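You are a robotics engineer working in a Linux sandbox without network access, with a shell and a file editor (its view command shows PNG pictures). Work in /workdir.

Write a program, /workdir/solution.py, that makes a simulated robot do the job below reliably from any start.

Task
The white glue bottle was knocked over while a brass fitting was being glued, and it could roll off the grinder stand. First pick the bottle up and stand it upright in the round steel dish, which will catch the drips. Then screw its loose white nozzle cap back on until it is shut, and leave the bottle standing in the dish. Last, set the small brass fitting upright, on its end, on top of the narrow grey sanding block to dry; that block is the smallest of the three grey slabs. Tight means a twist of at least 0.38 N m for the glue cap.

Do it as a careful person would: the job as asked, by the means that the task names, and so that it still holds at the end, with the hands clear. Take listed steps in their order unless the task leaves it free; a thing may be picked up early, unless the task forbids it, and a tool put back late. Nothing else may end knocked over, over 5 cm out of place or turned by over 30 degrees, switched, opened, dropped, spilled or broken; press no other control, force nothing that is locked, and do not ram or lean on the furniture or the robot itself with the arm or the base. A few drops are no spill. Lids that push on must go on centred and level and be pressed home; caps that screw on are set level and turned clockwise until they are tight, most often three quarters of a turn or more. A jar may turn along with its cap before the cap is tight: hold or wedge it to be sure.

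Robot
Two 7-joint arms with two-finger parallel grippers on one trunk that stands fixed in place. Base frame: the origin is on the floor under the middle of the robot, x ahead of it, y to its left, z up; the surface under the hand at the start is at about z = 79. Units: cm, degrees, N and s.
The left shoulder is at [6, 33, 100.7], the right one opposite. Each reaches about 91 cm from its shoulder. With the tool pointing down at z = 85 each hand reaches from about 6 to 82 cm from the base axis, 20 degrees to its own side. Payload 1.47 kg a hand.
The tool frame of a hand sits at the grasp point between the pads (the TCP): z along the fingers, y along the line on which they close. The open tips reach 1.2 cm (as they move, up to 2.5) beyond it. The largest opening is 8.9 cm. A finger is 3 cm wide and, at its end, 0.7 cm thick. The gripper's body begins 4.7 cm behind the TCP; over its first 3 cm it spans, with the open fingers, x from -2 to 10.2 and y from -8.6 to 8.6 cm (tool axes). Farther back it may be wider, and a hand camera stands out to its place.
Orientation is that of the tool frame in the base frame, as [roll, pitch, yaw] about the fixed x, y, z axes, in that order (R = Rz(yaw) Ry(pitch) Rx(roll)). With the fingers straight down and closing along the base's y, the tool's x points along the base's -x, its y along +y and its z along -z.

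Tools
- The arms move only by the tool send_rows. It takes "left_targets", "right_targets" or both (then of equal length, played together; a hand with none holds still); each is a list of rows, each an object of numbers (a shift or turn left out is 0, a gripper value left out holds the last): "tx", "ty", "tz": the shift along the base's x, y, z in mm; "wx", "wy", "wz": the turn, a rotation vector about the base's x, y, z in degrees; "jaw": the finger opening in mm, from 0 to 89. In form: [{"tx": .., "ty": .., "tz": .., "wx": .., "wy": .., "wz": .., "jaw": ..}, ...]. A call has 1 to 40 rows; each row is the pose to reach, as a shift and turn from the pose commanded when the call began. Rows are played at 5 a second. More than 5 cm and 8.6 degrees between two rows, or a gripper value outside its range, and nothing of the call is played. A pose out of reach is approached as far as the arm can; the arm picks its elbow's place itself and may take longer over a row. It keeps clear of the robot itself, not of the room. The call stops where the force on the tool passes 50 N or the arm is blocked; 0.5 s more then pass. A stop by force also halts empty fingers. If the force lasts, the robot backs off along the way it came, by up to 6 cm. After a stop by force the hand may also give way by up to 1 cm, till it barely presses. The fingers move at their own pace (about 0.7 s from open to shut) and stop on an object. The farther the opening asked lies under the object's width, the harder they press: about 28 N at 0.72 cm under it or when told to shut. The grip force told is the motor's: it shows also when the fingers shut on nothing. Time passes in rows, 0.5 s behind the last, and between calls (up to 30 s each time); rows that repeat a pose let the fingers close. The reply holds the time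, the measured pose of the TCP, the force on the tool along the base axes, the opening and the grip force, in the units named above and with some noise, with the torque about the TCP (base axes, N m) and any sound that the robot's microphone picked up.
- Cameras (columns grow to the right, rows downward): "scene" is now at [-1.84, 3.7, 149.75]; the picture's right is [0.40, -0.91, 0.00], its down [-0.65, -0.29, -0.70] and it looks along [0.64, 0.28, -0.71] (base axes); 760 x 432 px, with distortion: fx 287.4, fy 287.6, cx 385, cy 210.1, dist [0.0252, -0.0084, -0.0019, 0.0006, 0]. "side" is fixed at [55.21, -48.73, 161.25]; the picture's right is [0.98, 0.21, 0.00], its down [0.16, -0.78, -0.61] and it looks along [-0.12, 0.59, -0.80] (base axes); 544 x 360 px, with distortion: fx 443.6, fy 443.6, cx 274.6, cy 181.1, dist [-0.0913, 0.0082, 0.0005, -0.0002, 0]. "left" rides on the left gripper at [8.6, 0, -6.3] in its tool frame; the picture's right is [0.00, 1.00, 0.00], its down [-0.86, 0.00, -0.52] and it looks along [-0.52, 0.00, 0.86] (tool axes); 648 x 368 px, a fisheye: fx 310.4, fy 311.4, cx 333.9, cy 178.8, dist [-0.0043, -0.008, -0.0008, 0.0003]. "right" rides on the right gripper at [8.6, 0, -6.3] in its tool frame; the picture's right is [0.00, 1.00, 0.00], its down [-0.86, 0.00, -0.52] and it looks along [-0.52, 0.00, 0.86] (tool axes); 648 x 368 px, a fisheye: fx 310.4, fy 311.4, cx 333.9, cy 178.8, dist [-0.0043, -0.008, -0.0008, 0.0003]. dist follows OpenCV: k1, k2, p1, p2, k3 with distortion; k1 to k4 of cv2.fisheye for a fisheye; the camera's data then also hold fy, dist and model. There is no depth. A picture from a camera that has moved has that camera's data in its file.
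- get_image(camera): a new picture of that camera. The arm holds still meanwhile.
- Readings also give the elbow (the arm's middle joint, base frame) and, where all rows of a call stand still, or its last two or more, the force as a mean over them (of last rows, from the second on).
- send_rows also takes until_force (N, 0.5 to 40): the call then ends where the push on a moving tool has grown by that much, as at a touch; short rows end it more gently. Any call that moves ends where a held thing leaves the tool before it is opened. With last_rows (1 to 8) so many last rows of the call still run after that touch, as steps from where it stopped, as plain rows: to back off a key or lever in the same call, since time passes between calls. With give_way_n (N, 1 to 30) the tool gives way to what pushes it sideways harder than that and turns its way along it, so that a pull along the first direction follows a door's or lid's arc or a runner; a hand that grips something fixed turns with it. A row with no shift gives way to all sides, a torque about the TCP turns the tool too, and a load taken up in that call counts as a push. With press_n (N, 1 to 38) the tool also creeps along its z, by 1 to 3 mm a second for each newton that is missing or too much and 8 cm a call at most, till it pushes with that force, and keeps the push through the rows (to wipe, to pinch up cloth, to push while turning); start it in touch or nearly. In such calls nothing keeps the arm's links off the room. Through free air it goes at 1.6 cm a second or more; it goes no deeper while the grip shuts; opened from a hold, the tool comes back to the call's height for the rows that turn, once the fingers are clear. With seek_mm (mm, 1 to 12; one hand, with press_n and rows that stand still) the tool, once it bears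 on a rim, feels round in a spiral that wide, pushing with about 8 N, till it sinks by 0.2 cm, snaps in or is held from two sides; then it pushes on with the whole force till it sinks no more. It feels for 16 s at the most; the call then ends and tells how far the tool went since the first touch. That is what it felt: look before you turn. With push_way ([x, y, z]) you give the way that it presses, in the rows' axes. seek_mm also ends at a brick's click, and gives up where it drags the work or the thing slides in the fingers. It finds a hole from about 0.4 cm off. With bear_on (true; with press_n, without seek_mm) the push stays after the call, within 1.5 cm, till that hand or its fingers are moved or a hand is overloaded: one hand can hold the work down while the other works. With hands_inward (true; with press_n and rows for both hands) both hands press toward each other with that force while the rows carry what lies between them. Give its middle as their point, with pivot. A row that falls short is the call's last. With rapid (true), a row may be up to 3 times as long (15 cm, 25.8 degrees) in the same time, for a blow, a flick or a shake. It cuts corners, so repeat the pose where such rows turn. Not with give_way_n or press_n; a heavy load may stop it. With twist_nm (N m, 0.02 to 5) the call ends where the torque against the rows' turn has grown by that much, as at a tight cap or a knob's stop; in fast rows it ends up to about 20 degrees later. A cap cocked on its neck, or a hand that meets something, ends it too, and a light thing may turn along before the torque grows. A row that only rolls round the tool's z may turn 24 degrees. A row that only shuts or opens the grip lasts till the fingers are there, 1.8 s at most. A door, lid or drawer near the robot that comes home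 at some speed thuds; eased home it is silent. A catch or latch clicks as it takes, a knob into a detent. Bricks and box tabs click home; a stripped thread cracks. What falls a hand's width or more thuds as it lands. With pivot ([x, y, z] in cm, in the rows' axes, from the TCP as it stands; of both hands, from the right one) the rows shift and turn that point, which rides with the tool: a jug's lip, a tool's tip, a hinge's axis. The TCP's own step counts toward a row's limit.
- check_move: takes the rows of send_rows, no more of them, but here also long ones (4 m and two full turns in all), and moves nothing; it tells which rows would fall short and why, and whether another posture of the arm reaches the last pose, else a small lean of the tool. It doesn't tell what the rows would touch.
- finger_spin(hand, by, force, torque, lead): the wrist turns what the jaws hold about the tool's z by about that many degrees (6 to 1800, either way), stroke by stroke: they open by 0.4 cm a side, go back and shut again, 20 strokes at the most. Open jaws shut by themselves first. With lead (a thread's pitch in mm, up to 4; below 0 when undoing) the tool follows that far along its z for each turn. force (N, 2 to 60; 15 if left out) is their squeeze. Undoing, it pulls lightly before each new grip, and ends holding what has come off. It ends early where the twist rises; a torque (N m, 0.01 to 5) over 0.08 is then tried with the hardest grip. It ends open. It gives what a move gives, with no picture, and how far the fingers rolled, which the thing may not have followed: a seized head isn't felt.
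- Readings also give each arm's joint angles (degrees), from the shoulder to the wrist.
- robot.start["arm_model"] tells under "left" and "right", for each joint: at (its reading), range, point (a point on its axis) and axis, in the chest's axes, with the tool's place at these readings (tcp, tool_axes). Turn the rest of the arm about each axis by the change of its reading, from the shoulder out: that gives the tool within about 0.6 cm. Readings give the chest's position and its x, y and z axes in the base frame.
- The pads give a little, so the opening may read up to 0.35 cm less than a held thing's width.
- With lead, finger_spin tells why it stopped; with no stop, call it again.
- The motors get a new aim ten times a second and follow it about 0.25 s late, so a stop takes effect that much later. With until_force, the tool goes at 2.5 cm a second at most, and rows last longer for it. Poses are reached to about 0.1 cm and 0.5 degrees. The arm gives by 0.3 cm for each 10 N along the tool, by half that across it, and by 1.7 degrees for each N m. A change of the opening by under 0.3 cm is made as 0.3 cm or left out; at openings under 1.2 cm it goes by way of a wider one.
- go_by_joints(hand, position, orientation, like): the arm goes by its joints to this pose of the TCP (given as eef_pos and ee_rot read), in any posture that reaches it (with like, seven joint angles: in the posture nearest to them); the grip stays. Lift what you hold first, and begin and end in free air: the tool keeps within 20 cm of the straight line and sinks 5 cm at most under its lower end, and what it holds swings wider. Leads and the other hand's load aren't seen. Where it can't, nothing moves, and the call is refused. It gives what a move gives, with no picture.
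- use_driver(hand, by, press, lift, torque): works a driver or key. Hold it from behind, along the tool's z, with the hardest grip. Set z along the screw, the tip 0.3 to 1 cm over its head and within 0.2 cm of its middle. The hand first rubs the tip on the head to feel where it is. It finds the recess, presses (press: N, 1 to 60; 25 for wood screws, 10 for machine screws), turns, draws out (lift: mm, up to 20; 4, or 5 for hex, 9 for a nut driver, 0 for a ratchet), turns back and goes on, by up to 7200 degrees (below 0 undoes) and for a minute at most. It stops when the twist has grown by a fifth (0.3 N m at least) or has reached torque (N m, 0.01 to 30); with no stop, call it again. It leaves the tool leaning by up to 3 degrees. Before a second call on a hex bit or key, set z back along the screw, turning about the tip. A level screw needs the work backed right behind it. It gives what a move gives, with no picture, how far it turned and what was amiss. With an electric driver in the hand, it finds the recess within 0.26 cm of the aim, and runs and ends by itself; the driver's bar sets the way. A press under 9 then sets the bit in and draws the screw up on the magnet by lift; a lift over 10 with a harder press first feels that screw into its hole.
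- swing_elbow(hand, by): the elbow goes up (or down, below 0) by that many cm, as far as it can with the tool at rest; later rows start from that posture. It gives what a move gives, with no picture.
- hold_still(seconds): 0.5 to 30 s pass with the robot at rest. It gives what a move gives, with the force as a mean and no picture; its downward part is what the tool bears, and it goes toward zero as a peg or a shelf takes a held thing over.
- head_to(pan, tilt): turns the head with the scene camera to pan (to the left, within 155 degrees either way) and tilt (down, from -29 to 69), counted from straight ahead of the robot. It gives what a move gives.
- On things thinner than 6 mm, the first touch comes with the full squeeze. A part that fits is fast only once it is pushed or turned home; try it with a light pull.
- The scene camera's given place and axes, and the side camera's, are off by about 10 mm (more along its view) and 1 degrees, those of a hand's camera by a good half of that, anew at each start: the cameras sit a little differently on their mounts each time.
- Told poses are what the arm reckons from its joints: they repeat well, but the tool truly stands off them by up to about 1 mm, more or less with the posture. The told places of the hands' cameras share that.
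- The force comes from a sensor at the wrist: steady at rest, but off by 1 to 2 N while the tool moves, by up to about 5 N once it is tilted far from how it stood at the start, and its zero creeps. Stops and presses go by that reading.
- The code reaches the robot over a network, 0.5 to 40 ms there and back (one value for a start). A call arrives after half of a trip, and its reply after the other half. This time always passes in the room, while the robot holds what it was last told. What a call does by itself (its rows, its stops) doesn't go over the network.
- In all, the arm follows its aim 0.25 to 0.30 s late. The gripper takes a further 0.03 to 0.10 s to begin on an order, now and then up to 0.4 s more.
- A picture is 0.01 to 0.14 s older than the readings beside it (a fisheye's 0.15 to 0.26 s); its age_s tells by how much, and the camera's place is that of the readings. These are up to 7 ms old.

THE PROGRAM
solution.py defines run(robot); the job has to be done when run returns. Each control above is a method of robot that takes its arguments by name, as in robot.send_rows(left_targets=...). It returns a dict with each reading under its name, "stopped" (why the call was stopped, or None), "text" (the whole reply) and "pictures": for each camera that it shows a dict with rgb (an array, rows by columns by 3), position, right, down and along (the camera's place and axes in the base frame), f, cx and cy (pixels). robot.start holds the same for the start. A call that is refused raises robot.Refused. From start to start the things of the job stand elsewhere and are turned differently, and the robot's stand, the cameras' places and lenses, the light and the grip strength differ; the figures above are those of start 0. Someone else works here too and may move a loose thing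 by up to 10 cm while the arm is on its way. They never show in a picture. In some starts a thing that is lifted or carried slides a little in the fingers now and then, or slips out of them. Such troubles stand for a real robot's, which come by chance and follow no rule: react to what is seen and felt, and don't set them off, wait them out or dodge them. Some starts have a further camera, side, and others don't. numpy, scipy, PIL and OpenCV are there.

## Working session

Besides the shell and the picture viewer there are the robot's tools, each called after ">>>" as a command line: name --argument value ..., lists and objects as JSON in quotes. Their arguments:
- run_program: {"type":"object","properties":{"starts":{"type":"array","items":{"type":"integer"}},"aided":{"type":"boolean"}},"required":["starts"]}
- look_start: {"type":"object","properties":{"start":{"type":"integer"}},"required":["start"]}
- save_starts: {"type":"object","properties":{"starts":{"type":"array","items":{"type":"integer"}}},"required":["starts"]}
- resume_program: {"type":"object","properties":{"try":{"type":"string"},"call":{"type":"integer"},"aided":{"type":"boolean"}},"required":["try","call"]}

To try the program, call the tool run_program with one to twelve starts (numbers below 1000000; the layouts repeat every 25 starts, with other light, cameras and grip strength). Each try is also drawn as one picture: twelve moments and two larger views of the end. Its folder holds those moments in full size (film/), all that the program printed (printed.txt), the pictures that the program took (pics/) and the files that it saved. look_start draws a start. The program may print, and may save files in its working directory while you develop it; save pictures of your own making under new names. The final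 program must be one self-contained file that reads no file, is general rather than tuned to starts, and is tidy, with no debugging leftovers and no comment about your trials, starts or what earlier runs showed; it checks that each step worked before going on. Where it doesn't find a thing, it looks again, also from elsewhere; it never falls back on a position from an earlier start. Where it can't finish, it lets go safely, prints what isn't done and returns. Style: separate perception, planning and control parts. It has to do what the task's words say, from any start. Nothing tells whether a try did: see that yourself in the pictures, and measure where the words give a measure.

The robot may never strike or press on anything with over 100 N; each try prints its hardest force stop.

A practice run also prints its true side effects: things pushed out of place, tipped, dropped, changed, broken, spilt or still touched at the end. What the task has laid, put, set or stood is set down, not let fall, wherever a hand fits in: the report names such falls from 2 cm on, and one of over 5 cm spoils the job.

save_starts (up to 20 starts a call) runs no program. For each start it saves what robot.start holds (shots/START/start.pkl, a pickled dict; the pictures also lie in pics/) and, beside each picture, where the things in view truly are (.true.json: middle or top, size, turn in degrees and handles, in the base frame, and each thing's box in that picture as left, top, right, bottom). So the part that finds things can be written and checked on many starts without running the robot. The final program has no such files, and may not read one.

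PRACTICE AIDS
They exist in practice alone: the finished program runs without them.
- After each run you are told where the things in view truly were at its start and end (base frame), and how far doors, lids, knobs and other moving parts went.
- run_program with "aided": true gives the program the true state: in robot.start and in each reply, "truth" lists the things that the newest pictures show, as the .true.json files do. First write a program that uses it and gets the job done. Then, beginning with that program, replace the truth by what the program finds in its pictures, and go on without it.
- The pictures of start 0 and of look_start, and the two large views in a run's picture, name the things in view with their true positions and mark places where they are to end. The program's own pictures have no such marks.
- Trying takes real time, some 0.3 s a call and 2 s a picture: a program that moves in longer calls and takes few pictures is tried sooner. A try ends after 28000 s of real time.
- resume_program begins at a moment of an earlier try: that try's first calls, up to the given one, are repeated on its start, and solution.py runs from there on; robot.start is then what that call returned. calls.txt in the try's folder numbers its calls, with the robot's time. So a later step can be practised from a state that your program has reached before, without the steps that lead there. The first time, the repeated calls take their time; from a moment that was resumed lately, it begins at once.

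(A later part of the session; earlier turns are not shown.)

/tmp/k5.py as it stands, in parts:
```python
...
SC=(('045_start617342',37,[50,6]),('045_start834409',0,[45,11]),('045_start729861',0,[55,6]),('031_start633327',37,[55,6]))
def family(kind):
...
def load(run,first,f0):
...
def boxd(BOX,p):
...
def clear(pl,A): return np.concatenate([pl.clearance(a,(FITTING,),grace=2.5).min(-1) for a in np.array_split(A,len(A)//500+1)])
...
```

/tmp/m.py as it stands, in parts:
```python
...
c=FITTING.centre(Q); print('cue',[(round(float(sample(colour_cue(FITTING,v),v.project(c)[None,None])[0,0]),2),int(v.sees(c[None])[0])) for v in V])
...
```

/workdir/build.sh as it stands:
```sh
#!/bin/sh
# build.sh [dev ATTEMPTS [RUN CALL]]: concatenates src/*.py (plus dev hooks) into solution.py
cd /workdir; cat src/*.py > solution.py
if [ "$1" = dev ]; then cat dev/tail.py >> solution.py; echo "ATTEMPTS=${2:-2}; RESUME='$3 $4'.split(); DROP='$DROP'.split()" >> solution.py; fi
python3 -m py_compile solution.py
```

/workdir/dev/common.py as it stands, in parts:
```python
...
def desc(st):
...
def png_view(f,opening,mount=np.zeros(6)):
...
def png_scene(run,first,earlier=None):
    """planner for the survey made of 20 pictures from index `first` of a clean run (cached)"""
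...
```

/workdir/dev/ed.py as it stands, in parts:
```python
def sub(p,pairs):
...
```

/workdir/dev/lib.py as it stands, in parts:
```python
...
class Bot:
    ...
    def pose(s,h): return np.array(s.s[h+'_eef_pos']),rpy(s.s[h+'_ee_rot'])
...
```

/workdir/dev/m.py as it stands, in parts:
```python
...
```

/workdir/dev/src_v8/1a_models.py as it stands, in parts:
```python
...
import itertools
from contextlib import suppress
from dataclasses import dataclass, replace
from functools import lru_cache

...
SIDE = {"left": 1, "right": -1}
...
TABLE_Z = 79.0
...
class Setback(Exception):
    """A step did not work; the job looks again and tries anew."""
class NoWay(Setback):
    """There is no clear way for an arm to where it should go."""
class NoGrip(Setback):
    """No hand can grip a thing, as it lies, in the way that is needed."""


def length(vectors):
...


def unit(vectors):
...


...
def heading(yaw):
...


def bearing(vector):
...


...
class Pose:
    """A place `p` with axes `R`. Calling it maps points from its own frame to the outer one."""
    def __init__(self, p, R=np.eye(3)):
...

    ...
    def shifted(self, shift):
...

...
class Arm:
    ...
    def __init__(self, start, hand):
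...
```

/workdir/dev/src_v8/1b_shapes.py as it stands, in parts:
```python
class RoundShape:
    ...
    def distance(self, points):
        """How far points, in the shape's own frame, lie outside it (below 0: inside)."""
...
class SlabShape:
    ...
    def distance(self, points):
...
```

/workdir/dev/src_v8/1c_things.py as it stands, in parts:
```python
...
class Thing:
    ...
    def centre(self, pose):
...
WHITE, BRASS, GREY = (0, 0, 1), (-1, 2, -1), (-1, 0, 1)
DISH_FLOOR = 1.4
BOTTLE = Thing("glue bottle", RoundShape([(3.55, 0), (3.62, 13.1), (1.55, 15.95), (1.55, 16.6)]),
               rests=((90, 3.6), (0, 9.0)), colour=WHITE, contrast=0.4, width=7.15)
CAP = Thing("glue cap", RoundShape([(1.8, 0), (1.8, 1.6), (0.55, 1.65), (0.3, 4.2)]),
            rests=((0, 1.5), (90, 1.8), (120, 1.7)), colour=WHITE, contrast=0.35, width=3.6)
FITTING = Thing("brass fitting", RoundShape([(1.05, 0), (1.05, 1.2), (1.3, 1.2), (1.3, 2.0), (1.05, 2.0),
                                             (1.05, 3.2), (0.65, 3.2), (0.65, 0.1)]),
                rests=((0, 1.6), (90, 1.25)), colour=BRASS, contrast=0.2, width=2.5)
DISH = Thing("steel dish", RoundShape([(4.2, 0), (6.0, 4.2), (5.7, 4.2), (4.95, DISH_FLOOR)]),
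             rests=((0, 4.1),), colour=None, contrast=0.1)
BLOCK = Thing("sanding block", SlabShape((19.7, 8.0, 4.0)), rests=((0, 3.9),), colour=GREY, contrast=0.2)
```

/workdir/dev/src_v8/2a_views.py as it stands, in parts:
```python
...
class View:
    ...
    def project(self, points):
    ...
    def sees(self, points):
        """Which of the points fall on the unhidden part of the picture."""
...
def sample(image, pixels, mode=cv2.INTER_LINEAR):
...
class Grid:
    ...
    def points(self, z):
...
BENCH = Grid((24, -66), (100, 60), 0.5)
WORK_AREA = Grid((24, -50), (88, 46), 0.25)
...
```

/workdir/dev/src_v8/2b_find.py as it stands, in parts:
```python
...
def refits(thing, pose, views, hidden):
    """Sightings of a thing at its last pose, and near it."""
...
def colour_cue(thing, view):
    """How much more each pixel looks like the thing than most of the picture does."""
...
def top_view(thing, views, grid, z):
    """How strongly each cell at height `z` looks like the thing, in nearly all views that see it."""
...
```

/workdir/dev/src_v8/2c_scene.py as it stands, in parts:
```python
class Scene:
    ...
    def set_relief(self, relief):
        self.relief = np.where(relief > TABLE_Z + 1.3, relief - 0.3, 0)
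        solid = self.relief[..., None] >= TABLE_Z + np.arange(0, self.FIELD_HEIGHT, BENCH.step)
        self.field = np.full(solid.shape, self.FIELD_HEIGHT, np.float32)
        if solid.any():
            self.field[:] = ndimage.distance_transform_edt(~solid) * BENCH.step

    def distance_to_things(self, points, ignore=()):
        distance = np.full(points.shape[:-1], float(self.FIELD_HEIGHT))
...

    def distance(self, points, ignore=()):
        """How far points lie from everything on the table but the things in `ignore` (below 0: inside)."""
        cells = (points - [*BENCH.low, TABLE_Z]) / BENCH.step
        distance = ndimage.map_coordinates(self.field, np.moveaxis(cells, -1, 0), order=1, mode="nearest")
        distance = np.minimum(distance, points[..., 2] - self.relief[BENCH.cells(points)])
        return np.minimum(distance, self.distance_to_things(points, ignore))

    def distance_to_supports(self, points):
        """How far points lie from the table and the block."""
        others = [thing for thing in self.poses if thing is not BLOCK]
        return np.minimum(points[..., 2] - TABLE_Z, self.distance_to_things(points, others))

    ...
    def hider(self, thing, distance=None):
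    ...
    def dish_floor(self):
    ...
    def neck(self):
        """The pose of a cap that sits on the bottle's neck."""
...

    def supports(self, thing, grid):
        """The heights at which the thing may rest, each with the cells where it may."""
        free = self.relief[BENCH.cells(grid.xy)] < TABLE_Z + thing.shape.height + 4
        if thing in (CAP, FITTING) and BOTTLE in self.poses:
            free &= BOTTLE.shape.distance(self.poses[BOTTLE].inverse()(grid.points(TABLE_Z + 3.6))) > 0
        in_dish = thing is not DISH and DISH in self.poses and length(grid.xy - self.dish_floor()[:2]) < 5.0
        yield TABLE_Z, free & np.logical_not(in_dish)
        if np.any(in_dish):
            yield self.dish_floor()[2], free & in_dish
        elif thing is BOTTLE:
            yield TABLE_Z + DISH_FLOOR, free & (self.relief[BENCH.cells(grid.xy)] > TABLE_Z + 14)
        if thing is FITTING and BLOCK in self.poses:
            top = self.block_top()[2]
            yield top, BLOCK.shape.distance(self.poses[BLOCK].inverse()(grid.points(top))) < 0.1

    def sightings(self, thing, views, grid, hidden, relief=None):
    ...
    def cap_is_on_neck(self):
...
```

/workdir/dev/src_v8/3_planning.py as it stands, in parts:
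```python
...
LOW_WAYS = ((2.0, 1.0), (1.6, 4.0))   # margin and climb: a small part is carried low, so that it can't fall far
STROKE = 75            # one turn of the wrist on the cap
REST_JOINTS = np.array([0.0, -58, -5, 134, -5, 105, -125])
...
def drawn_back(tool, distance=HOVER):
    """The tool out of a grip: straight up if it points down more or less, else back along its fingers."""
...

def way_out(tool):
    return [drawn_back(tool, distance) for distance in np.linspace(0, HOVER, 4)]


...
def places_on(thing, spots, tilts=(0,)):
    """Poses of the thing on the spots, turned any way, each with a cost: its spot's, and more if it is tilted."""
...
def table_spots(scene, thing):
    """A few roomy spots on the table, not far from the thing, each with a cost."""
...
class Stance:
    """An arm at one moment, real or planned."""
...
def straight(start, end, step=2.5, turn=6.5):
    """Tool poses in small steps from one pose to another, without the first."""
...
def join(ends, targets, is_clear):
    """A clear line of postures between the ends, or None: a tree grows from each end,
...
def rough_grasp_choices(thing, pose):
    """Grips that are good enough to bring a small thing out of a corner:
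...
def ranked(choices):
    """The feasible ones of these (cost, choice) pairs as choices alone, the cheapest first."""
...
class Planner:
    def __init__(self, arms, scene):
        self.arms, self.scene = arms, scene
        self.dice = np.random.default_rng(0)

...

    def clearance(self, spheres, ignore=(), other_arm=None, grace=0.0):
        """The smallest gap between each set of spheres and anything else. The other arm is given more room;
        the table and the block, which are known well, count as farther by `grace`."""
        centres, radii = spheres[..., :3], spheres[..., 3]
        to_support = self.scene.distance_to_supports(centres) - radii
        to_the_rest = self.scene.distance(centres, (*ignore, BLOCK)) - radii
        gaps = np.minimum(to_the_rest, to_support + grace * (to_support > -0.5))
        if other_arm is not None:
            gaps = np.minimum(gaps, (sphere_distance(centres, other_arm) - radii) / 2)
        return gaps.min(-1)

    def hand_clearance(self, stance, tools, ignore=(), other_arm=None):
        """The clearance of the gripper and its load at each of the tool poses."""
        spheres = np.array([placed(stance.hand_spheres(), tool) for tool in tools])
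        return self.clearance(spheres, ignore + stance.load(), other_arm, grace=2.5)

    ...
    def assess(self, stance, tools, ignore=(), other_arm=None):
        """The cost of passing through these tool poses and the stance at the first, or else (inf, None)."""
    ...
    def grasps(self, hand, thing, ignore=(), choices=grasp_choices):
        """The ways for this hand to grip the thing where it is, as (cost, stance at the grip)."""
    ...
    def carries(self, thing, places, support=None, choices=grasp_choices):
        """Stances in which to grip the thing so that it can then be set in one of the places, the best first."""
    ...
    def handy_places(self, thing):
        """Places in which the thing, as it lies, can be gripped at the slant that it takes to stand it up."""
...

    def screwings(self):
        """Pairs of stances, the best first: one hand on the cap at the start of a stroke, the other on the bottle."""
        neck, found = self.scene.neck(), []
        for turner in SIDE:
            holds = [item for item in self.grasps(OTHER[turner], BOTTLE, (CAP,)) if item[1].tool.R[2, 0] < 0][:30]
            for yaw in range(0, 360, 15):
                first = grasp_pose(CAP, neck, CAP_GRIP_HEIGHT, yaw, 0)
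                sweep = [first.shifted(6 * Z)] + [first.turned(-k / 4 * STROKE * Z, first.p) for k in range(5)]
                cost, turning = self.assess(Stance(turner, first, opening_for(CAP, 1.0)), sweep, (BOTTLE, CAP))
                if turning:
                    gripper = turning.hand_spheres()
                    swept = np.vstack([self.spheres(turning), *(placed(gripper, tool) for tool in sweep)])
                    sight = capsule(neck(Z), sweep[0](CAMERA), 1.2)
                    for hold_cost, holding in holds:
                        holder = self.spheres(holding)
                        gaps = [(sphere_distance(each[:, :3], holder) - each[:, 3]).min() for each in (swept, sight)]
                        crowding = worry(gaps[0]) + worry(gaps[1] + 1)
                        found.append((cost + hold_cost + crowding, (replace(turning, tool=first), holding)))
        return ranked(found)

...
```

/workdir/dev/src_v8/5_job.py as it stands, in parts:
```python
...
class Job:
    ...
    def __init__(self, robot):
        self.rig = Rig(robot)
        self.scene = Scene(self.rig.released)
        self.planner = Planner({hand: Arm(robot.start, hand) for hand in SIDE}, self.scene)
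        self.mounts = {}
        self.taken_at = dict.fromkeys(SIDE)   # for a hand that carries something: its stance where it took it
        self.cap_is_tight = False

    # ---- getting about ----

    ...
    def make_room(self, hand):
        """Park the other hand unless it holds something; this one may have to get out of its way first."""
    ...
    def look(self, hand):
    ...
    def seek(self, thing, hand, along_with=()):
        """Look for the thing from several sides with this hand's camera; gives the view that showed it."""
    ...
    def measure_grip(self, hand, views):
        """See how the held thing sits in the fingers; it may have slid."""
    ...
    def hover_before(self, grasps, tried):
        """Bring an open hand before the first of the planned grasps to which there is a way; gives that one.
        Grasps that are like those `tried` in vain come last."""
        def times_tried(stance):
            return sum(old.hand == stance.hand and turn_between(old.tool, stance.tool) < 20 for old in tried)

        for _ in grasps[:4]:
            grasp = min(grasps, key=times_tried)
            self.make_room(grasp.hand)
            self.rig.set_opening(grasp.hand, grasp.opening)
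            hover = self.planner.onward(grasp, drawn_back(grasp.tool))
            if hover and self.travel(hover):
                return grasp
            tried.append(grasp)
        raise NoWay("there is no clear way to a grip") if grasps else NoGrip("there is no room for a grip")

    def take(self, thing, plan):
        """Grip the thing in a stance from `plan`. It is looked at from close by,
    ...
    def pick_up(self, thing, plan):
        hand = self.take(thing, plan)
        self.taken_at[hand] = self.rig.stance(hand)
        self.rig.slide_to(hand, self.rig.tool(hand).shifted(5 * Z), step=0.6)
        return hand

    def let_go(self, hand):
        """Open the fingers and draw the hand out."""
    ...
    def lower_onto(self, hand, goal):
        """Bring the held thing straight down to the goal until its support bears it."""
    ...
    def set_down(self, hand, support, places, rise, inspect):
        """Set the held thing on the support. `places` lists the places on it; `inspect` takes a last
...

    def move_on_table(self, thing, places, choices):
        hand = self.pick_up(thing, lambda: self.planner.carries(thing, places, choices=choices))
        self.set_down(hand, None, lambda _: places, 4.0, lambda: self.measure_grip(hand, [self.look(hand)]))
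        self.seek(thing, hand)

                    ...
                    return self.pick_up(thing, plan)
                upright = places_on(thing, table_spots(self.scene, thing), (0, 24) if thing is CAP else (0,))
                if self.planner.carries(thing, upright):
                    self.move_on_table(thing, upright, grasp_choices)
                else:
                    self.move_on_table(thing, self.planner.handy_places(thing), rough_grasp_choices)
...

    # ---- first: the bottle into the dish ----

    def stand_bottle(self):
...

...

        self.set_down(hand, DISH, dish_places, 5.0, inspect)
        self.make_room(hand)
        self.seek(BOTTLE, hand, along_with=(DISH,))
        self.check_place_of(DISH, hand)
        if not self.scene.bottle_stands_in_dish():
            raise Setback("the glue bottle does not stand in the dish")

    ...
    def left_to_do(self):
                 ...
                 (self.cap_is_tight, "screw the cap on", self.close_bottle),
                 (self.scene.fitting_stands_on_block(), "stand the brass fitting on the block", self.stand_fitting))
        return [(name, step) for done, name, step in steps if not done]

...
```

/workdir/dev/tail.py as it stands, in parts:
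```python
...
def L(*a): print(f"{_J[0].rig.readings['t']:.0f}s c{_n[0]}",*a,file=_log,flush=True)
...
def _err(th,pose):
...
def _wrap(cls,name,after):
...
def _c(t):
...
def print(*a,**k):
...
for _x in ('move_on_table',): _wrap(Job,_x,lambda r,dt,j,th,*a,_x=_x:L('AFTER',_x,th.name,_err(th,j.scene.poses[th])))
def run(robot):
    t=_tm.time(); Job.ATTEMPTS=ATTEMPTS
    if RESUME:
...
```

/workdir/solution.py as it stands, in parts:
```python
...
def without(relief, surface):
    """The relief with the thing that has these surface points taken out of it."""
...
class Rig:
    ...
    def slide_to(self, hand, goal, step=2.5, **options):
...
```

```bash
cd /workdir; cat > /tmp/k7.py <<'E'
__name__='x'; exec(open('/tmp/k5.py').read())
fam,A=family('rough'); tot={}
for run,first,f0 in SC:
    pl,S,C,BOX=load(run,first,f0); H0,F0=S.relief.copy(),S.field.copy(); B0=dict(S.poses)
    near=np.min([boxd(BOX,BENCH.points(z)) for z in range(80,100,2)],0)<2.5
    S.set_relief(np.where(near&(BENCH.xy[...,1]<f0[1]+16),0,H0)+0.3); HT,FT=S.relief,S.field
    solid=H0[...,None]>=TABLE_Z+np.arange(0,50,.5); FS=F0-(ndimage.distance_transform_edt(solid)*.5-.5).clip(0).astype(np.float32); dist=S.distance
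    def use(m,shift):
        S.poses={k:(v.shifted(shift) if k in(BOTTLE,CAP,DISH) and shift is not None else v) for k,v in B0.items() if shift is not None or k not in(BOTTLE,CAP)}
        S.__dict__.pop('distance',None); S.relief,S.field=(HT,FT) if m=='true' else (H0,F0) if m==0 else (0*H0,FS+m)
        if m=='true': S.distance=lambda p,ignore=():np.minimum(dist(p,ignore),boxd(BOX,p))
    use(0,0*X); P=[np.array([f0[0]+dx,f0[1]+dy,79.]) for dx in range(-10,11,2) for dy in range(10,-11,-2) if 4<np.hypot(dx,dy)<10.3]
    P=[p for p in P if boxd(BOX,p+3*Z)>1.5 and S.distance_to_things((p+3*Z)[None])[0]>1.5]+([np.array([58.7,3,79])] if '617' in run else [])
    def ok(v):
        use(0,v); return min(S.distance(S.poses[t](t.shape.surface),(DISH,BOTTLE,CAP)).min() for t in(DISH,BOTTLE,CAP))>0.8
    shifts={d:[d*heading(y) for y in (180,210,240,270,300) if ok(d*heading(y))] for d in (4.5,9)}
    print(run,{d:[round(bearing(v)) for v in s] for d,s in shifts.items()},'slack 1, 2 | slide4.5: 0 1 2| slide9: 1 2 | out 1 2')
    for p in P:
        sh=np.r_[p[:2],0,0]; use(0,0*X)
        if clear(pl,A+sh).max()>0.1: continue
        row=[]
        for m,d in ((1,0),(2,0),(0,4.5),(1,4.5),(2,4.5),(1,9),(2,9),(1,None),(2,None)):
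            best=(-99,0,None)
            for v in ([None] if d is None else shifts[d] if d else [0*X]):
                use(m,v); c=clear(pl,A+sh)
                if c.max()>best[0]: best=(c.max(),c.argmax(),v)
            use('true',best[2]); t=clear(pl,A[[best[1]]]+sh)[0]; row.append(f'{best[0]:5.1f}{t:5.1f}'); tot.setdefault((m,d),[]).append((best[0],t))
        print(f'{p[0]-f0[0]:4.0f}{p[1]-f0[1]:4.0f}|','|'.join(row),flush=True)
for k,v in tot.items(): v=np.array(v); print(k,len(v),'planned',(v[:,0]>0.1).sum(),'and true>-0.3',((v[:,0]>0.1)&(v[:,1]>-0.3)).sum(),'>-0.8',((v[:,0]>0.1)&(v[:,1]>-0.8)).sum())
E
time python3 /tmp/k7.py
```

```text
045_start617342 {4.5: [180, -150, -120], 9: [180, -150, -120]} slack 1, 2 | slide4.5: 0 1 2| slide9: 1 2 | out 1 2
   0  10|   0.3  0.2|  1.3  0.2| -2.9  0.2|  0.3  0.2|  1.3  0.2|  0.3  0.2|  1.3  0.2|  0.3  0.2|  1.3  0.2
   2   6|   0.9  0.9|  1.9  0.9| -0.1  0.9|  0.9  0.9|  1.9  0.9|  0.9  0.9|  1.9  0.9|  0.9  0.9|  1.9  0.9
   2  -4|  -0.2 -0.2|  0.0 -0.2|  3.1  3.1|  3.5  3.5|  3.5  2.5|  4.1  4.0|  4.1  3.4|  0.5  0.5|  0.7 -1.4
   4   4|   0.6  0.3|  1.4  0.3| -0.3  0.1|  0.7  0.1|  1.6  0.3|  0.7  0.1|  1.7  0.1|  0.6  0.3|  1.4  0.3
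   4  -4|   0.0  0.0|  0.1 -1.3|  2.3  2.5|  3.1  3.1|  3.2  2.2|  3.6  2.7|  4.1  2.1|  1.0  0.9|  1.3 -1.4
   6   0|   0.5 -0.4|  1.3 -2.8|  0.0 -0.0|  1.0 -0.0|  1.9 -0.2|  1.2  0.8|  2.0 -0.0|  0.9 -0.2|  1.7 -2.6
   6  -2|   1.0 -1.6|  1.4 -0.7|  0.8  1.0|  1.6  1.1|  2.4  0.8|  2.2  1.1|  3.0  1.4|  1.6  1.2|  2.2  0.9
   6  -6|  -0.5 -0.5| -0.1 -0.9|  1.6  1.6|  2.2  1.2|  2.7  1.0|  2.6  1.6|  3.6  1.6|  0.7  0.7|  0.9 -1.5
   8  -2|  -0.3 -0.5|  0.6 -1.6| -5.5 -5.5|  0.4 -2.5|  1.4 -2.5|  0.6 -0.1|  1.6 -0.1|  0.6 -0.1|  1.6 -0.1
   8  -4|   0.3 -1.1|  1.2 -0.2|  0.2  0.2|  1.1  0.5|  1.7  0.0|  1.8  1.0|  2.6  1.0|  1.9  1.3|  2.6  1.3
  10  -2|  -0.2 -2.1|  0.8 -2.1| -8.5 -4.5|  0.0 -0.7|  1.0 -0.6|  0.0 -0.7|  1.0 -0.7|  0.0 -0.7|  1.0 -2.9
   9  -3|   0.0 -0.4|  0.5 -1.4| -0.2  0.3|  0.5 -0.0|  1.5 -2.7|  1.0  0.2|  1.9  0.2|  1.0  0.2|  1.8  0.2
045_start834409 {4.5: [180], 9: [180, -150]} slack 1, 2 | slide4.5: 0 1 2| slide9: 1 2 | out 1 2
   0  10|   0.2  0.2|  1.2  0.2|-13.8 -3.2|  0.2  0.2|  1.2  0.2|  0.2  0.2|  1.2  0.2|  0.2  0.2|  1.2  0.2
   2   6|   0.9  0.7|  1.9  0.7| -0.1  0.7|  0.9  0.7|  1.9  0.7|  0.9  0.7|  1.9  0.7|  0.9  0.7|  1.9  0.7
   2  -8|   0.3  0.3|  0.3  0.3|  0.3  0.3|  0.4  0.4|  0.6  0.3|  4.1  3.4|  4.1  2.9|  0.3  0.3|  0.3  0.3
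   4   4|   0.4  0.1|  1.4  0.1| -9.7 -3.2|  0.4  0.1|  1.3  0.3|  0.4  0.1|  1.4  0.1|  0.4  0.1|  1.4  0.1
   4  -8|  -0.2 -0.2| -0.1 -1.3|  1.1  1.1|  1.6  0.6|  1.6  0.6|  3.5  2.9|  4.0  2.9|  0.5  0.5|  0.7 -0.9
   6   0|   0.9  0.8|  1.6 -0.0| -0.4 -0.0|  0.6 -0.0|  1.4 -0.2|  1.0  0.8|  1.8  0.0|  0.9  0.8|  1.6 -0.0
   6  -8|   0.0  0.0|  0.1 -1.0|  1.3  1.3|  1.9  1.3|  2.6  0.8|  2.7  1.7|  3.7  1.7|  1.0  0.4|  1.2 -0.3
   8  -2|   0.1 -0.2|  0.9 -2.2| -6.3 -6.3|  0.1 -2.5|  1.1 -2.5|  0.6 -0.1|  1.6 -0.1|  0.6 -0.1|  1.1 -2.5
   8  -4|   0.6  0.4|  1.4  0.1| -0.6 -0.9|  0.5 -0.2|  1.5 -0.2|  1.9  0.9|  2.0  0.6|  1.9  0.9|  2.6  0.9
  10  -2|  -0.0 -2.9|  0.8 -3.7|-10.2 -9.3| -0.0 -2.9|  1.0 -2.9| -0.0 -2.9|  1.0 -2.9| -0.0 -2.9|  1.0 -2.9
045_start729861 {4.5: [], 9: [180]} slack 1, 2 | slide4.5: 0 1 2| slide9: 1 2 | out 1 2
   0  10|   0.3  0.2|  1.3  0.2|-99.0-10.1|-99.0-10.1|-99.0-10.1|  0.3  0.2|  1.3  0.2|  0.3  0.2|  1.3  0.2
   2   6|   1.0  0.9|  2.0  0.9|-99.0 -9.4|-99.0 -9.4|-99.0 -9.4|  1.0  0.9|  2.0  0.9|  1.0  0.9|  2.0  0.9
   4   4|   0.4  0.3|  1.4  0.3|-99.0 -7.3|-99.0 -7.3|-99.0 -7.3|  0.4  0.3|  1.4  0.3|  0.4  0.3|  1.4  0.3
   6   0|   1.0  0.8|  2.0  0.8|-99.0 -4.0|-99.0 -4.0|-99.0 -4.0|  0.8 -0.0|  1.8 -0.0|  1.0  0.8|  2.0  0.8
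   8  -2|   0.4 -0.3|  1.4 -0.3|-99.0 -4.4|-99.0 -4.4|-99.0 -4.4|  0.6 -0.1|  1.4 -0.3|  0.6 -0.1|  1.4 -0.3
   8  -4|   0.9  0.7|  1.6 -0.7|-99.0 -4.4|-99.0 -4.4|-99.0 -4.4|  1.5  0.9|  2.4  0.6|  1.8  1.0|  2.3  0.6
  10  -2|   0.2 -2.9|  1.2 -2.9|-99.0 -4.4|-99.0 -4.4|-99.0 -4.4|  0.2 -0.6|  1.2 -0.6|  0.2 -0.6|  1.2 -2.9
031_start633327 {4.5: [180], 9: [180]} slack 1, 2 | slide4.5: 0 1 2| slide9: 1 2 | out 1 2
   0  10|   0.4  0.2|  1.4  0.2|-12.1 -3.2|  0.4  0.2|  1.4  0.2|  0.4  0.2|  1.4  0.2|  0.4  0.2|  1.4  0.2
   2   6|   1.0  0.9|  2.0  0.9|  0.0  0.9|  1.0  0.9|  2.0  0.9|  1.0  0.9|  2.0  0.9|  1.0  0.9|  2.0  0.9
   4   4|   0.4  0.3|  1.4  0.3| -7.5 -3.2|  0.4  0.3|  1.4  0.3|  0.4  0.3|  1.2 -0.6|  0.4  0.3|  1.4  0.3
   6   0|   0.8 -0.0|  1.4 -0.2| -0.8 -0.8|  0.5  0.4|  1.2 -0.4|  0.4 -0.2|  1.2 -0.4|  0.8 -0.0|  1.6  0.4
   8  -2|   0.0 -1.9|  0.7 -2.5| -5.9 -5.9| -0.3 -0.5|  0.5 -2.3|  0.1 -2.5|  0.8 -4.4|  0.4 -1.7|  1.1 -2.5
   8  -4|   0.2 -0.1|  0.4 -0.3| -1.1 -1.1|  0.3 -0.9|  1.1 -0.5|  0.7  0.2|  1.7  0.1|  1.1  0.5|  1.5 -0.8
   8  -6|  -0.4 -0.6| -0.1 -1.6|  0.4  0.9|  0.9  0.9|  1.0 -0.3|  1.7  0.7|  2.2  0.9| -0.2 -0.2|  0.0 -1.8
  10  -2|  -0.7 -1.3| -0.1 -2.1| -8.5 -6.7| -0.4 -0.5|  0.4 -1.5| -0.0 -0.6|  1.0 -0.6| -0.0 -0.6|  1.0 -0.6
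(1, 0) 37 planned 24 and true>-0.3 20 >-0.8 21
(2, 0) 37 planned 32 and true>-0.3 19 >-0.8 22
(0, 4.5) 37 planned 9 and true>-0.3 9 >-0.8 9
(1, 4.5) 37 planned 25 and true>-0.3 23 >-0.8 23
(2, 4.5) 37 planned 30 and true>-0.3 21 >-0.8 24
(1, 9) 37 planned 34 and true>-0.3 32 >-0.8 33
(2, 9) 37 planned 37 and true>-0.3 30 >-0.8 35
(1, None) 37 planned 33 and true>-0.3 31 >-0.8 32
(2, None) 37 planned 36 and true>-0.3 24 >-0.8 25
real	1m47.993s
user	1m46.794s
sys	0m1.464s
```

```bash
cd /workdir && cat dev/ed.py && cat > /tmp/e1.py <<'E'
exec(open('dev/ed.py').read())
sub('src/1a_models.py',[
("from contextlib import suppress\n","from contextlib import suppress\nfrom copy import copy\n"),
('"""No hand can grip a thing, as it lies, in the way that is needed."""','"""No hand can get at a thing, as it lies, in the way that is needed."""'),
])
sub('src/1c_things.py',[
("DISH_FLOOR = 1.4\n","DISH_FLOOR = 1.4\nDISH_PLAY = 1.2   # how far the bottle can stand from the middle of the dish\n"),
])
sub('src/2c_scene.py',[
("""            self.field[:] = ndimage.distance_transform_edt(~solid) * BENCH.step
""","""            self.field[:] = ndimage.distance_transform_edt(~solid) * BENCH.step
            self.field -= ndimage.distance_transform_edt(solid) * BENCH.step
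"""),
(("    def distance(self, points, ignore=()):","    def distance_to_supports"),
'''    def distance(self, points, ignore=(), slack=0.0):
        """How far points lie from everything on the table but the things in `ignore` (below 0: inside).
        The relief counts as farther by `slack`."""
        cells = (points - [*BENCH.low, TABLE_Z]) / BENCH.step
        distance = ndimage.map_coordinates(self.field, np.moveaxis(cells, -1, 0), order=1, mode="nearest")
        return np.minimum(distance + slack, self.distance_to_things(points, ignore))

'''),
('''    def supports(self, thing, grid):
''','''    def riders(self):
        """The dish and what goes along with it."""
        return (DISH, BOTTLE, CAP) if self.cap_is_on_neck() else (DISH, BOTTLE)

    def poses_after_slide(self, shift):
        return {**self.poses, **{thing: self.poses[thing].shifted(shift) for thing in self.riders()}}

    def dish_can_slide(self, shift):
        surface = np.vstack([self.poses[thing](thing.shape.surface) for thing in self.riders()])
        way = np.linspace(0, shift + DISH_PLAY * unit(shift), 12)
        gaps = self.distance(surface + way[:, None], self.riders()).min(1)
        return gaps.min() > min(0.6, gaps[0] - 0.1) and self.table[BENCH.cells(self.poses[DISH].p + 1.3 * shift)]

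    def supports(self, thing, grid):
'''),
])
sub('src/3_planning.py',[
("STROKE = 75 ","SLACKS = (0.0, 0.7, 1.4, 2.1)   # how far a hand may reach into the relief, which fills the room under overhangs\nDISH_SLIDE = 9.0       # the dish is slid this far if it is in the way\nSTROKE = 75 "),
('''def way_out(tool):
''','''def lifted(tool, thing):
    """The tool once it has taken the thing up. A small thing leaves by the way that the hand came."""
    return tool.shifted(5 * Z) if thing is BOTTLE or tool.tilt > 130 else drawn_back(tool)


def way_out(tool):
'''),
('''    def __init__(self, arms, scene):
        self.arms, self.scene = arms, scene
''','''    def __init__(self, arms, scene, slack=0.0):
        self.arms, self.scene, self.slack = arms, scene, slack
'''),
("other_arm=None, grace=0.0):","other_arm=None, grace=0.0, slack=0.0):"),
("self.scene.distance(centres, (*ignore, BLOCK)) - radii","self.scene.distance(centres, (*ignore, BLOCK), slack) - radii"),
("other_arm, grace=2.5)","other_arm, grace=2.5, slack=self.slack)"),
('''    def screwings(self):
''','''    def room_to_grip(self, thing):
        """The clearance of the roomiest grip on a small thing."""
        return max(self.hand_clearance(Stance(None, tool, opening), way_out(tool), (thing,)).min()
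                   for tool, opening, _ in rough_grasp_choices(thing, self.scene.poses[thing]))

    def slides(self, shift):
        """Stances in which to grip the bottle so that the dish can be slid by it, the best first."""
        riders, found = self.scene.riders(), []
        for hand in SIDE:
            for cost, stance in self.grasps(hand, BOTTLE, riders[2:])[:40]:
                end = stance.tool.shifted(shift + DISH_PLAY * unit(shift))
                tools = [stance.tool, *straight(stance.tool, end), *way_out(end)]
                found.append((cost + self.assess(stance, tools, riders)[0], stance))
        return ranked(found)

    def dish_shift(self, thing):
        """The slide of the dish that makes most room to grip a small thing, or None if none helps."""
        least, found = self.room_to_grip(thing) + 0.2, []
        for shift in filter(self.scene.dish_can_slide, (DISH_SLIDE * heading(yaw) for yaw in range(0, 360, 15))):
            scene = copy(self.scene)
            scene.poses = scene.poses_after_slide(shift)
            room = Planner(self.arms, scene).room_to_grip(thing)
            found.append((-room if room > least else np.inf, shift))
        return next(filter(self.slides, ranked(found)), None)

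    def screwings(self):
'''),
])
sub('src/5_job.py',[
("        self.cap_is_tight = False\n","        self.cap_is_tight = False\n        self.dish_home = None   # where the dish belongs, while it is slid aside\n"),
('''        raise NoWay("there is no clear way to a grip") if grasps else NoGrip("there is no room for a grip")
''','''        raise NoGrip("there is no clear way to a grip")
'''),
("self.rig.slide_to(hand, self.rig.tool(hand).shifted(5 * Z), step=0.6)","self.rig.slide_to(hand, lifted(self.rig.tool(hand), thing), step=0.6)"),
(("    def move_on_table(","    # ---- first: the bottle"),
'''    # ---- getting at a small part that lies awkwardly ----

    def pick_up_part(self, thing, plan):
        """Pick up the cap or the fitting; it is rearranged first if `plan` has no grip for it as it lies."""
        for _ in range(4):
            with suppress(NoGrip):
                return self.pick_up(thing, plan)
            self.rearrange(thing)
        raise Setback(f"the {thing.name} does not come to lie as it should")

    def rearrange(self, thing):
        """Stand the part on a roomy spot of the table or, if it is hemmed in, bring it there as it lies.
        A cap that is set down on the edge of its skirt settles upright."""
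        upright = places_on(thing, table_spots(self.scene, thing), (0, 24) if thing is CAP else (0,))
        with suppress(NoGrip):
            return self.move_on_table(thing, upright, grasp_choices)
        for slack in SLACKS:
            with suppress(NoGrip):
                return self.move_on_table(thing, self.planner.handy_places(thing), rough_grasp_choices, slack)
            if not slack and self.dish_home is None:
                self.slide_dish_from(thing)
        raise Setback(f"there is no room to grip the {thing.name}")

    def move_on_table(self, thing, places, choices, slack=0.0):
        planner = Planner(self.planner.arms, self.scene, slack)
        hand = self.pick_up(thing, lambda: planner.carries(thing, places, choices=choices))
        self.set_down(hand, None, lambda _: places, 4.0, lambda: self.measure_grip(hand, [self.look(hand)]))
        self.seek(thing, hand)

    def slide_dish_from(self, thing):
        """Slide the dish aside if that helps. The step that is under way then has to be planned anew."""
        shift = self.planner.dish_shift(thing)
        if shift is not None:
            self.dish_home = self.scene.poses[DISH].p
            self.slide_dish(self.dish_home + shift)
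            raise Setback(f"the dish was in the way of the {thing.name}, and has been slid aside")

    def slide_dish_back(self):
        self.slide_dish(self.dish_home)
        self.dish_home = None

    def slide_dish(self, spot):
        """Draw the dish along the table by the bottle, which is barely lifted and stays in it."""
        shift = (spot - self.scene.poses[DISH].p) * (X + Y)
        after = self.scene.poses_after_slide(shift)
        hand = self.take(BOTTLE, lambda: self.planner.slides(shift))
        start = self.rig.tool(hand)
        goal = start.shifted((spot - self.scene.poses[BOTTLE].p) * (X + Y))
        self.rig.slide_to(hand, start.shifted(0.5 * Z), step=0.2)
        self.rig.slide_to(hand, goal.shifted(0.5 * Z + DISH_PLAY * unit(shift)), step=0.3, until_force=6)
        self.lower_onto(hand, goal)
        self.scene.poses = after
        self.let_go(hand)
        self.check_bottle_in_dish(hand)
        if length(self.scene.poses[DISH].p - spot) > 2.5:
            raise Setback("the dish did not go along with the bottle")

'''),
('''        self.set_down(hand, DISH, dish_places, 5.0, inspect)
        self.make_room(hand)
''','''        self.set_down(hand, DISH, dish_places, 5.0, inspect)
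        self.check_bottle_in_dish(hand)

    def check_bottle_in_dish(self, hand):
        self.make_room(hand)
'''),
('''"stand the brass fitting on the block", self.stand_fitting))''','''"stand the brass fitting on the block", self.stand_fitting),
                 (self.dish_home is None, "slide the dish back", self.slide_dish_back))'''),
])
E
python3 /tmp/e1.py && ./build.sh && awk 'length>120' solution.py; cat > /tmp/k8.py <<'E'
exec(open('/workdir/dev/common.py').read())
for run,first,f0,spots in (('045_start617342',37,[50,6],[(8.7,-3),(8,-2),(10,-2),(4,-4),(2,6)]),('045_start729861',0,[55,6],[(9,-3),(10,-2)]),('031_start633327',37,[55,6],[(9.2,-2.2),(8,-6)]),('045_start834409',0,[45,11],[(9,-3),(4,-8)])):
    pl=png_scene(run,first); S=pl.scene; print(run,'found',FITTING in S.poses and S.poses[FITTING].p)
    if first:
        F=Pose([58.7,3,79] if '617' in run else [64.2,3.8,79]); S.set_relief(without(np.maximum(S.relief+0.3,79),F(FITTING.shape.surface)))
    S.poses[BOTTLE]=Pose(S.dish_floor()); S.poses[CAP]=S.neck(); B0=dict(S.poses)
    for o in spots:
        S.poses={**B0,FITTING:Pose([f0[0]+o[0],f0[1]+o[1],79])}; t=time.time()
        can=[y for y in range(0,360,15) if S.dish_can_slide(9*heading(y))]; r0=pl.room_to_grip(FITTING); sh=pl.dish_shift(FITTING); t=time.time()-t
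        if sh is not None: g=desc(pl.slides(sh)[0]); S.poses=S.poses_after_slide(sh); back=len(pl.slides(-sh))
        print(o,can,f'room {r0:.1f} -> {pl.room_to_grip(FITTING):.1f}',sh is not None and (round(bearing(sh)),g,back),f'{t:.0f}s',flush=True)
        hp=pl.handy_places(FITTING)
        for s in SLACKS:
            t=time.time(); c=Planner(pl.arms,S,s).carries(FITTING,hp,choices=rough_grasp_choices)
            if c: print('    slack',s,len(c),desc(c[0]),f'{time.time()-t:.0f}s'); break
E
timeout 560 python3 /tmp/k8.py
```

```text
def sub(p,pairs):
    s=open(p).read()
    for a,b in pairs:
        if isinstance(a,tuple): i=s.index(a[0]); k=s.index(a[1],i) if a[1] else len(s); s=s[:i]+b+s[k:]
        else:
            assert a in s,a; s=s.replace(a,b)
    open(p,'w').write(s)
045_start617342 found False
(8.7, -3) [90, 105, 120, 135, 150, 165, 210, 225] room -1.1 -> 0.2 (135, 'r p[49.5 -5.2 90.3] yaw-45 lean55 q[ 33  22  23 113 -65  78 -46]', 57) 14s
    slack 0.0 2 l p[57.8  1.9 82.7] yaw-130 lean-60 q[ 41  47  12  87 -69  82 135] 3s
(8, -2) [90, 105, 120, 135, 150, 165, 210, 225] room -1.5 -> -0.7 (-150, 'r p[49.5 -5.2 90.3] yaw-45 lean55 q[ 33  22  23 113 -65  78 -46]', 55) 17s
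    slack 1.4 18 l p[57.8  3.8 82. ] yaw40 lean24 q[ 31  31   6 103 -37  47 -78] 4s
(10, -2) [90, 105, 120, 135, 150, 165, 210, 225] room -1.5 -> -1.5 False 8s
    slack 2.1 30 l p[60.   3.8 82. ] yaw90 lean24 q[ 33  49   5  69 -23  78 -46] 7s
(4, -4) [120, 135, 150, 165, 210, 225] room -0.0 -> 2.6 (-150, 'r p[49.5 -5.2 90.3] yaw-45 lean55 q[ 33  22  23 113 -65  78 -46]', 55) 15s
    slack 0.0 331 l p[54.   1.8 82. ] yaw100 lean24 q[ 34  44   8  77 -21  79 -32] 9s
(2, 6) [90, 105, 120, 135, 150, 165, 210, 225] room -0.1 -> -0.1 False 8s
    slack 0.7 12 l p[50.8 11.3 82.7] yaw-150 lean-60 q[ 20  22  26 131 -91  65 146] 2s
045_start729861 found [54.97  6.02 79.  ]
(9, -3) [60, 105, 120, 135, 150, 165, 180, 195, 210] room -0.8 -> -0.3 (135, 'r p[ 56.4 -10.8  90.3] yaw-60 lean55 q[ 32  29  13 100 -60  82 -49]', 58) 13s
    slack 1.4 20 l p[63.9  2.8 83.1] yaw-120 lean-12 q[ 29  44   3  76 -16  61  99] 3s
(10, -2) [60, 105, 120, 135, 150, 165, 180, 195, 210] room -1.3 -> -1.3 False 8s
    slack 2.1 10 l p[64.9  3.7 82.6] yaw-110 lean-24 q[ 32  51   3  66 -27  72 115] 5s
031_start633327 found [64.15  3.82 79.  ]
(9.2, -2.2) [120, 135, 150, 165, 180, 195] room -1.9 -> -1.2 (165, 'r p[59.7 -6.4 90.2] yaw-30 lean62 q[ 30  25  15 112 -85  64 -50]', 54) 9s
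    slack 2.1 18 l p[64.1  3.6 83.1] yaw-130 lean-12 q[ 28  42   3  80 -16  57  89] 3s
(8, -6) [150, 165, 180, 195] room -0.4 -> 0.8 (165, 'r p[59.7 -6.4 90.2] yaw-30 lean62 q[ 30  25  15 112 -85  64 -50]', 54) 8s
    slack 0.0 19 r p[63.  -0.2 82. ] yaw80 lean24 q[ 21  37   5  94  27  37 105] 3s
045_start834409 found [45.02 11.   79.  ]
(9, -3) [150, 165, 180] room -1.0 -> -0.2 (165, 'r p[46.  -3.8 90.3] yaw-45 lean55 q[ 33  21  27 114 -63  81 -44]', 51) 9s
    slack 1.4 23 l p[53.8  7.8 82. ] yaw50 lean24 q[ 29  24   7 113 -37  48 -68] 3s
(4, -8) [150, 165, 180] room -0.2 -> 2.5 (165, 'r p[46.  -3.8 90.3] yaw-45 lean55 q[ 33  21  27 114 -63  81 -44]', 51) 8s
    slack 0.0 385 l p[48.9  3.1 81.9] yaw140 lean-12 q[ 28  16   6 127  -1  24  -5] 6s
```

```bash
cd /workdir && cat > /tmp/k9.py <<'E'
exec(open('/workdir/dev/common.py').read())
ims=[]
for run,first,p in (('045_start617342',37,[58.7,3.0]),('045_start617342',57,[58.7,3.0]),('031_start633327',37,[64.2,3.8])):
    fs=[f for f in sorted(glob.glob(f'/workdir/runs/{run}/pics/*.png')) if '/000' not in f]
    S=png_scene(run,37).scene; M=pickle.load(open(f'/workdir/dev/cache_{run}_37.pkl','rb'))[0]; S.poses.pop(FITTING,None); S.relief=np.maximum(S.relief+0.3,TABLE_Z)
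    V=[png_view(f,0,M[f[:-4].split('_')[-1]]) for f in fs[first:first+20]]; c=np.array([*p,80.6]); hid=S.hider(FITTING,S.distance_to_things)
    cue=[(float(sample(colour_cue(FITTING,v),v.project(c[None])[None])[0,0]),bool(hid(v,c[None])[0])) for v in V if v.sees(c)]
    print(run,' '.join(f'{a:.2f}{"h"*h}' for a,h in cue))
    pic=top_view(FITTING,V,WORK_AREA,80.6); i,j=WORK_AREA.cells(c); sup=list(S.supports(FITTING,WORK_AREA))[0][1]; print('allowed',sup[i,j],'pic',pic[i,j])
    a=np.dstack([np.clip(pic*500+60,0,255)]*2+[255*~sup]).astype(np.uint8)[i-30:i+30,j-30:j+30][::-1,::-1]; ims.append(cv2.resize(a,None,fx=6,fy=6,interpolation=0))
    for s in S.sightings(FITTING,V,WORK_AREA,hid):
        if s.merit>0.1 or length(FITTING.centre(s.pose)-c)<2: print('  ',FITTING.centre(s.pose),round(s.pose.tilt),round(s.merit,2))
    print('  refit',[round(s.merit,2) for s in refits(FITTING,Pose([*p,79]),V,hid)])
cv2.imwrite('/tmp/v.png',np.hstack(ims))
E
python3 /tmp/k9.py
```

```text
045_start617342 0.21 0.15 0.28 0.24 0.25 0.23 0.37 0.49 -0.10h -0.10h 0.14 0.16 0.22 0.26 -0.05h -0.08h 0.31 0.39
allowed True pic 0.13458893
  refit [np.float64(0.47), np.float64(0.47)]
045_start617342 0.19 0.18 0.20 0.24 0.24 0.24 0.22 0.42 0.55 -0.09h 0.14 0.16 0.23 0.25 0.27 -0.05h 0.33 0.44
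allowed True pic 0.18705888
   [58.71  3.06 80.59] 0 0.67
   [58.82  3.02 80.3 ] 90 0.37
  refit [np.float64(0.5), np.float64(0.53)]
031_start633327 0.20 0.17 0.24 0.20 0.21 0.19 0.28 0.34 0.30 0.28 0.21 0.22 0.24 0.25 0.28 0.28 0.23 0.34
allowed False pic 0.2174951
   [64.15  3.82 80.6 ] 0 0.67
   [64.3   3.81 80.3 ] 90 0.3
  refit [np.float64(0.49), np.float64(0.51)]
```

View /tmp/v.png

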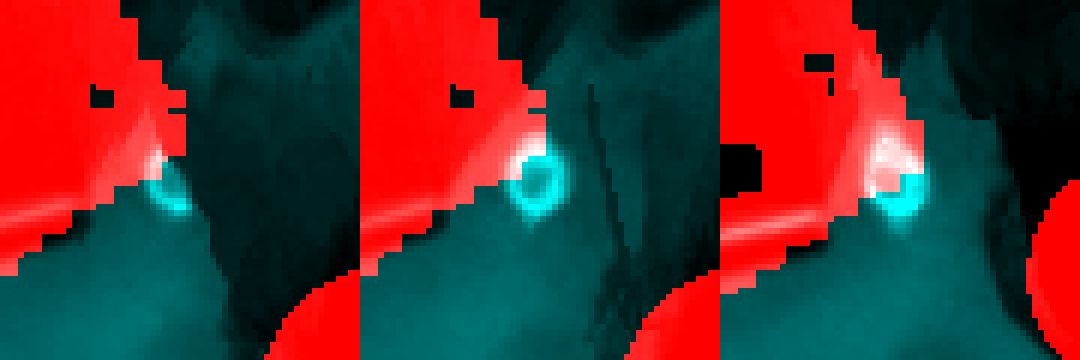

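```bash
cd /workdir && cat > /tmp/mk.py <<'E'
exec(open('/workdir/dev/common.py').read())
def make(run,call,fit):
    pl=png_scene(run,0); S=pl.scene; M=pickle.load(open(f'/workdir/dev/cache_{run}_0.pkl','rb'))[0]
    S.poses[BOTTLE]=Pose(S.dish_floor()); S.poses[CAP]=S.neck(); S.poses[FITTING]=Pose([*fit,79])
    st=pickle.load(open('/workdir/shots/2/start.pkl','rb')); st={k:v for k,v in st.items() if k!='pictures'}
    pickle.dump(dict(mounts=M,poses={k.name:(p.p,p.R) for k,p in S.poses.items()},relief=S.relief,table=S.table,tight=True,readings=st),open(f'/workdir/runs/{run}/state{call:03d}.pkl','wb'))
make('045_start617342',206,[58.7,3.0])
E
python3 /tmp/mk.py && python3 - <<'E'
exec(open('/workdir/dev/ed.py').read())
sub('/workdir/dev/tail.py',[("def run(robot):\n    t=_tm","""_wrap(Planner,'dish_shift',lambda r,dt,p,th:L(f'dish_shift {dt:.0f}s',r))
_sd=Job.slide_dish
def _slide(j,spot):
    L('slide to',spot)
    try: _sd(j,spot)
    finally: L('slid',_err(DISH,j.scene.poses[DISH]),_err(BOTTLE,j.scene.poses[BOTTLE]))
Job.slide_dish=_slide
_wrap(Planner,'carries',lambda r,dt,p,th,*a,**k:L(f'carries {dt:.0f}s',th.name,getattr(k.get('choices'),'__name__',''),p.slack,len(r),r and _c(r[0].tool)))
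def run(robot):\n    t=_tm""")])
E
./build.sh dev 3 045_start617342 206
```

```text
(no output)
```

>>> resume_program --try "045_start617342" --call 206 --aided true

```text
start 617342: the program ran to its end; ended at 616 s after 177 calls; force stops 0; side effects: dish was pushed out of place; picture: runs/046_start617342/film.png
truly, at the start (base frame, cm): wood glue bottle middle [39.3, 10.1, 82.6], turned -90.0 degrees; steel parts dish middle [50.0, -5.7, 81.1], turned -11.0 degrees; brass fitting middle [50.0, 6.0, 80.6], turned -90.0 degrees; grey sanding block middle [73.2, 1.6, 84.0], turned -145.0 degrees; eye shield middle [62.0, -18.4, 106.1], turned to 0.0 degrees (shut 100.0, open 0.0); tool rest middle [53.6, -18.5, 88.0], slid to 0.0 (shut 0.0, open 2.2); tool rest clamp knob middle [52.7, -22.1, 87.1], turned to 180.0 degrees (shut 0.0, open 180.0); grinding wheel middle [64.2, -18.7, 89.7], turned to 0.0 degrees (shut 0.0, open 360.0); glue cap middle [40.0, -10.0, 81.1], turned -90.0 degrees; belt roller middle [37.9, -40.3, 87.9], turned to 0.0 degrees (shut 0.0, open 360.0); grinder switch middle [55.7, -29.5, 82.1], turned to -14.0 degrees (shut -14.0, open 14.0); fittings box middle [60.2, 16.6, 89.0], turned -57.0 degrees; concrete paver middle [57.4, 33.7, 81.5], turned -57.0 degrees; clear fittings pack middle [66.1, 16.1, 86.8], turned -57.0 degrees; grey lapping stone middle [63.5, 37.7, 85.5], turned -31.0 degrees; orange rag middle [77.4, -10.2, 83.1], its own corners [[68.6, -5.3, 79.5], [67.3, -14.6, 79.2], [88.5, -18.3, 80.3], [87.2, 2.5, 81.0]], 49% lying open
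truly, at the end (base frame, cm): wood glue bottle middle [43.4, -2.1, 88.7], turned 143.0 degrees; steel parts dish middle [43.3, -2.3, 81.1], turned -15.0 degrees; brass fitting middle [58.7, 3.0, 80.6], turned -90.0 degrees; grey sanding block middle [73.2, 1.6, 84.0], turned -145.0 degrees; belt roller middle [37.9, -40.3, 87.9], turned to 0.0 degrees (shut 0.0, open 360.0); tool rest clamp knob middle [52.7, -22.1, 87.1], turned to 180.0 degrees (shut 0.0, open 180.0); quench pot middle [42.0, -60.0, 83.5], turned -90.0 degrees; glue cap middle [43.4, -2.1, 99.2], turned 12.0 degrees; tool rest middle [53.6, -18.5, 88.0], slid to 0.0 (shut 0.0, open 2.2); eye shield middle [62.0, -18.4, 106.1], turned to 0.0 degrees (shut 100.0, open 0.0); rusty steel wedge middle [51.5, 64.0, 90.7], turned -12.0 degrees
truly, parts that move: eye shield turns from 100 (shut) to 0 (open) degrees: 0 at the start, 0 to 0 on the way, 0 at the end; tool rest slides from 0 (shut) to 22 (open) mm: 0 at the start, 0 to 0 on the way, 0 at the end; tool rest clamp knob turns from 0 (shut) to 180 (open) degrees: 180 at the start, 180 to 180 on the way, 180 at the end; grinding wheel turns from 0 (shut) to 360 (open) degrees: 0 at the start, 0 to 0 on the way, 0 at the end; belt roller turns from 0 (shut) to 360 (open) degrees: 0 at the start, 0 to 0 on the way, 0 at the end; grinder switch turns from -14 (shut) to 14 (open) degrees: -14 at the start, -14 to -14 on the way, -14 at the end
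setback: the dish was in the way of the brass fitting, and has been slid aside
setback: the glue bottle was not found
setback: the glue bottle was not found
not done: stand the glue bottle in the dish; stand the brass fitting on the block; slide the dish back
```

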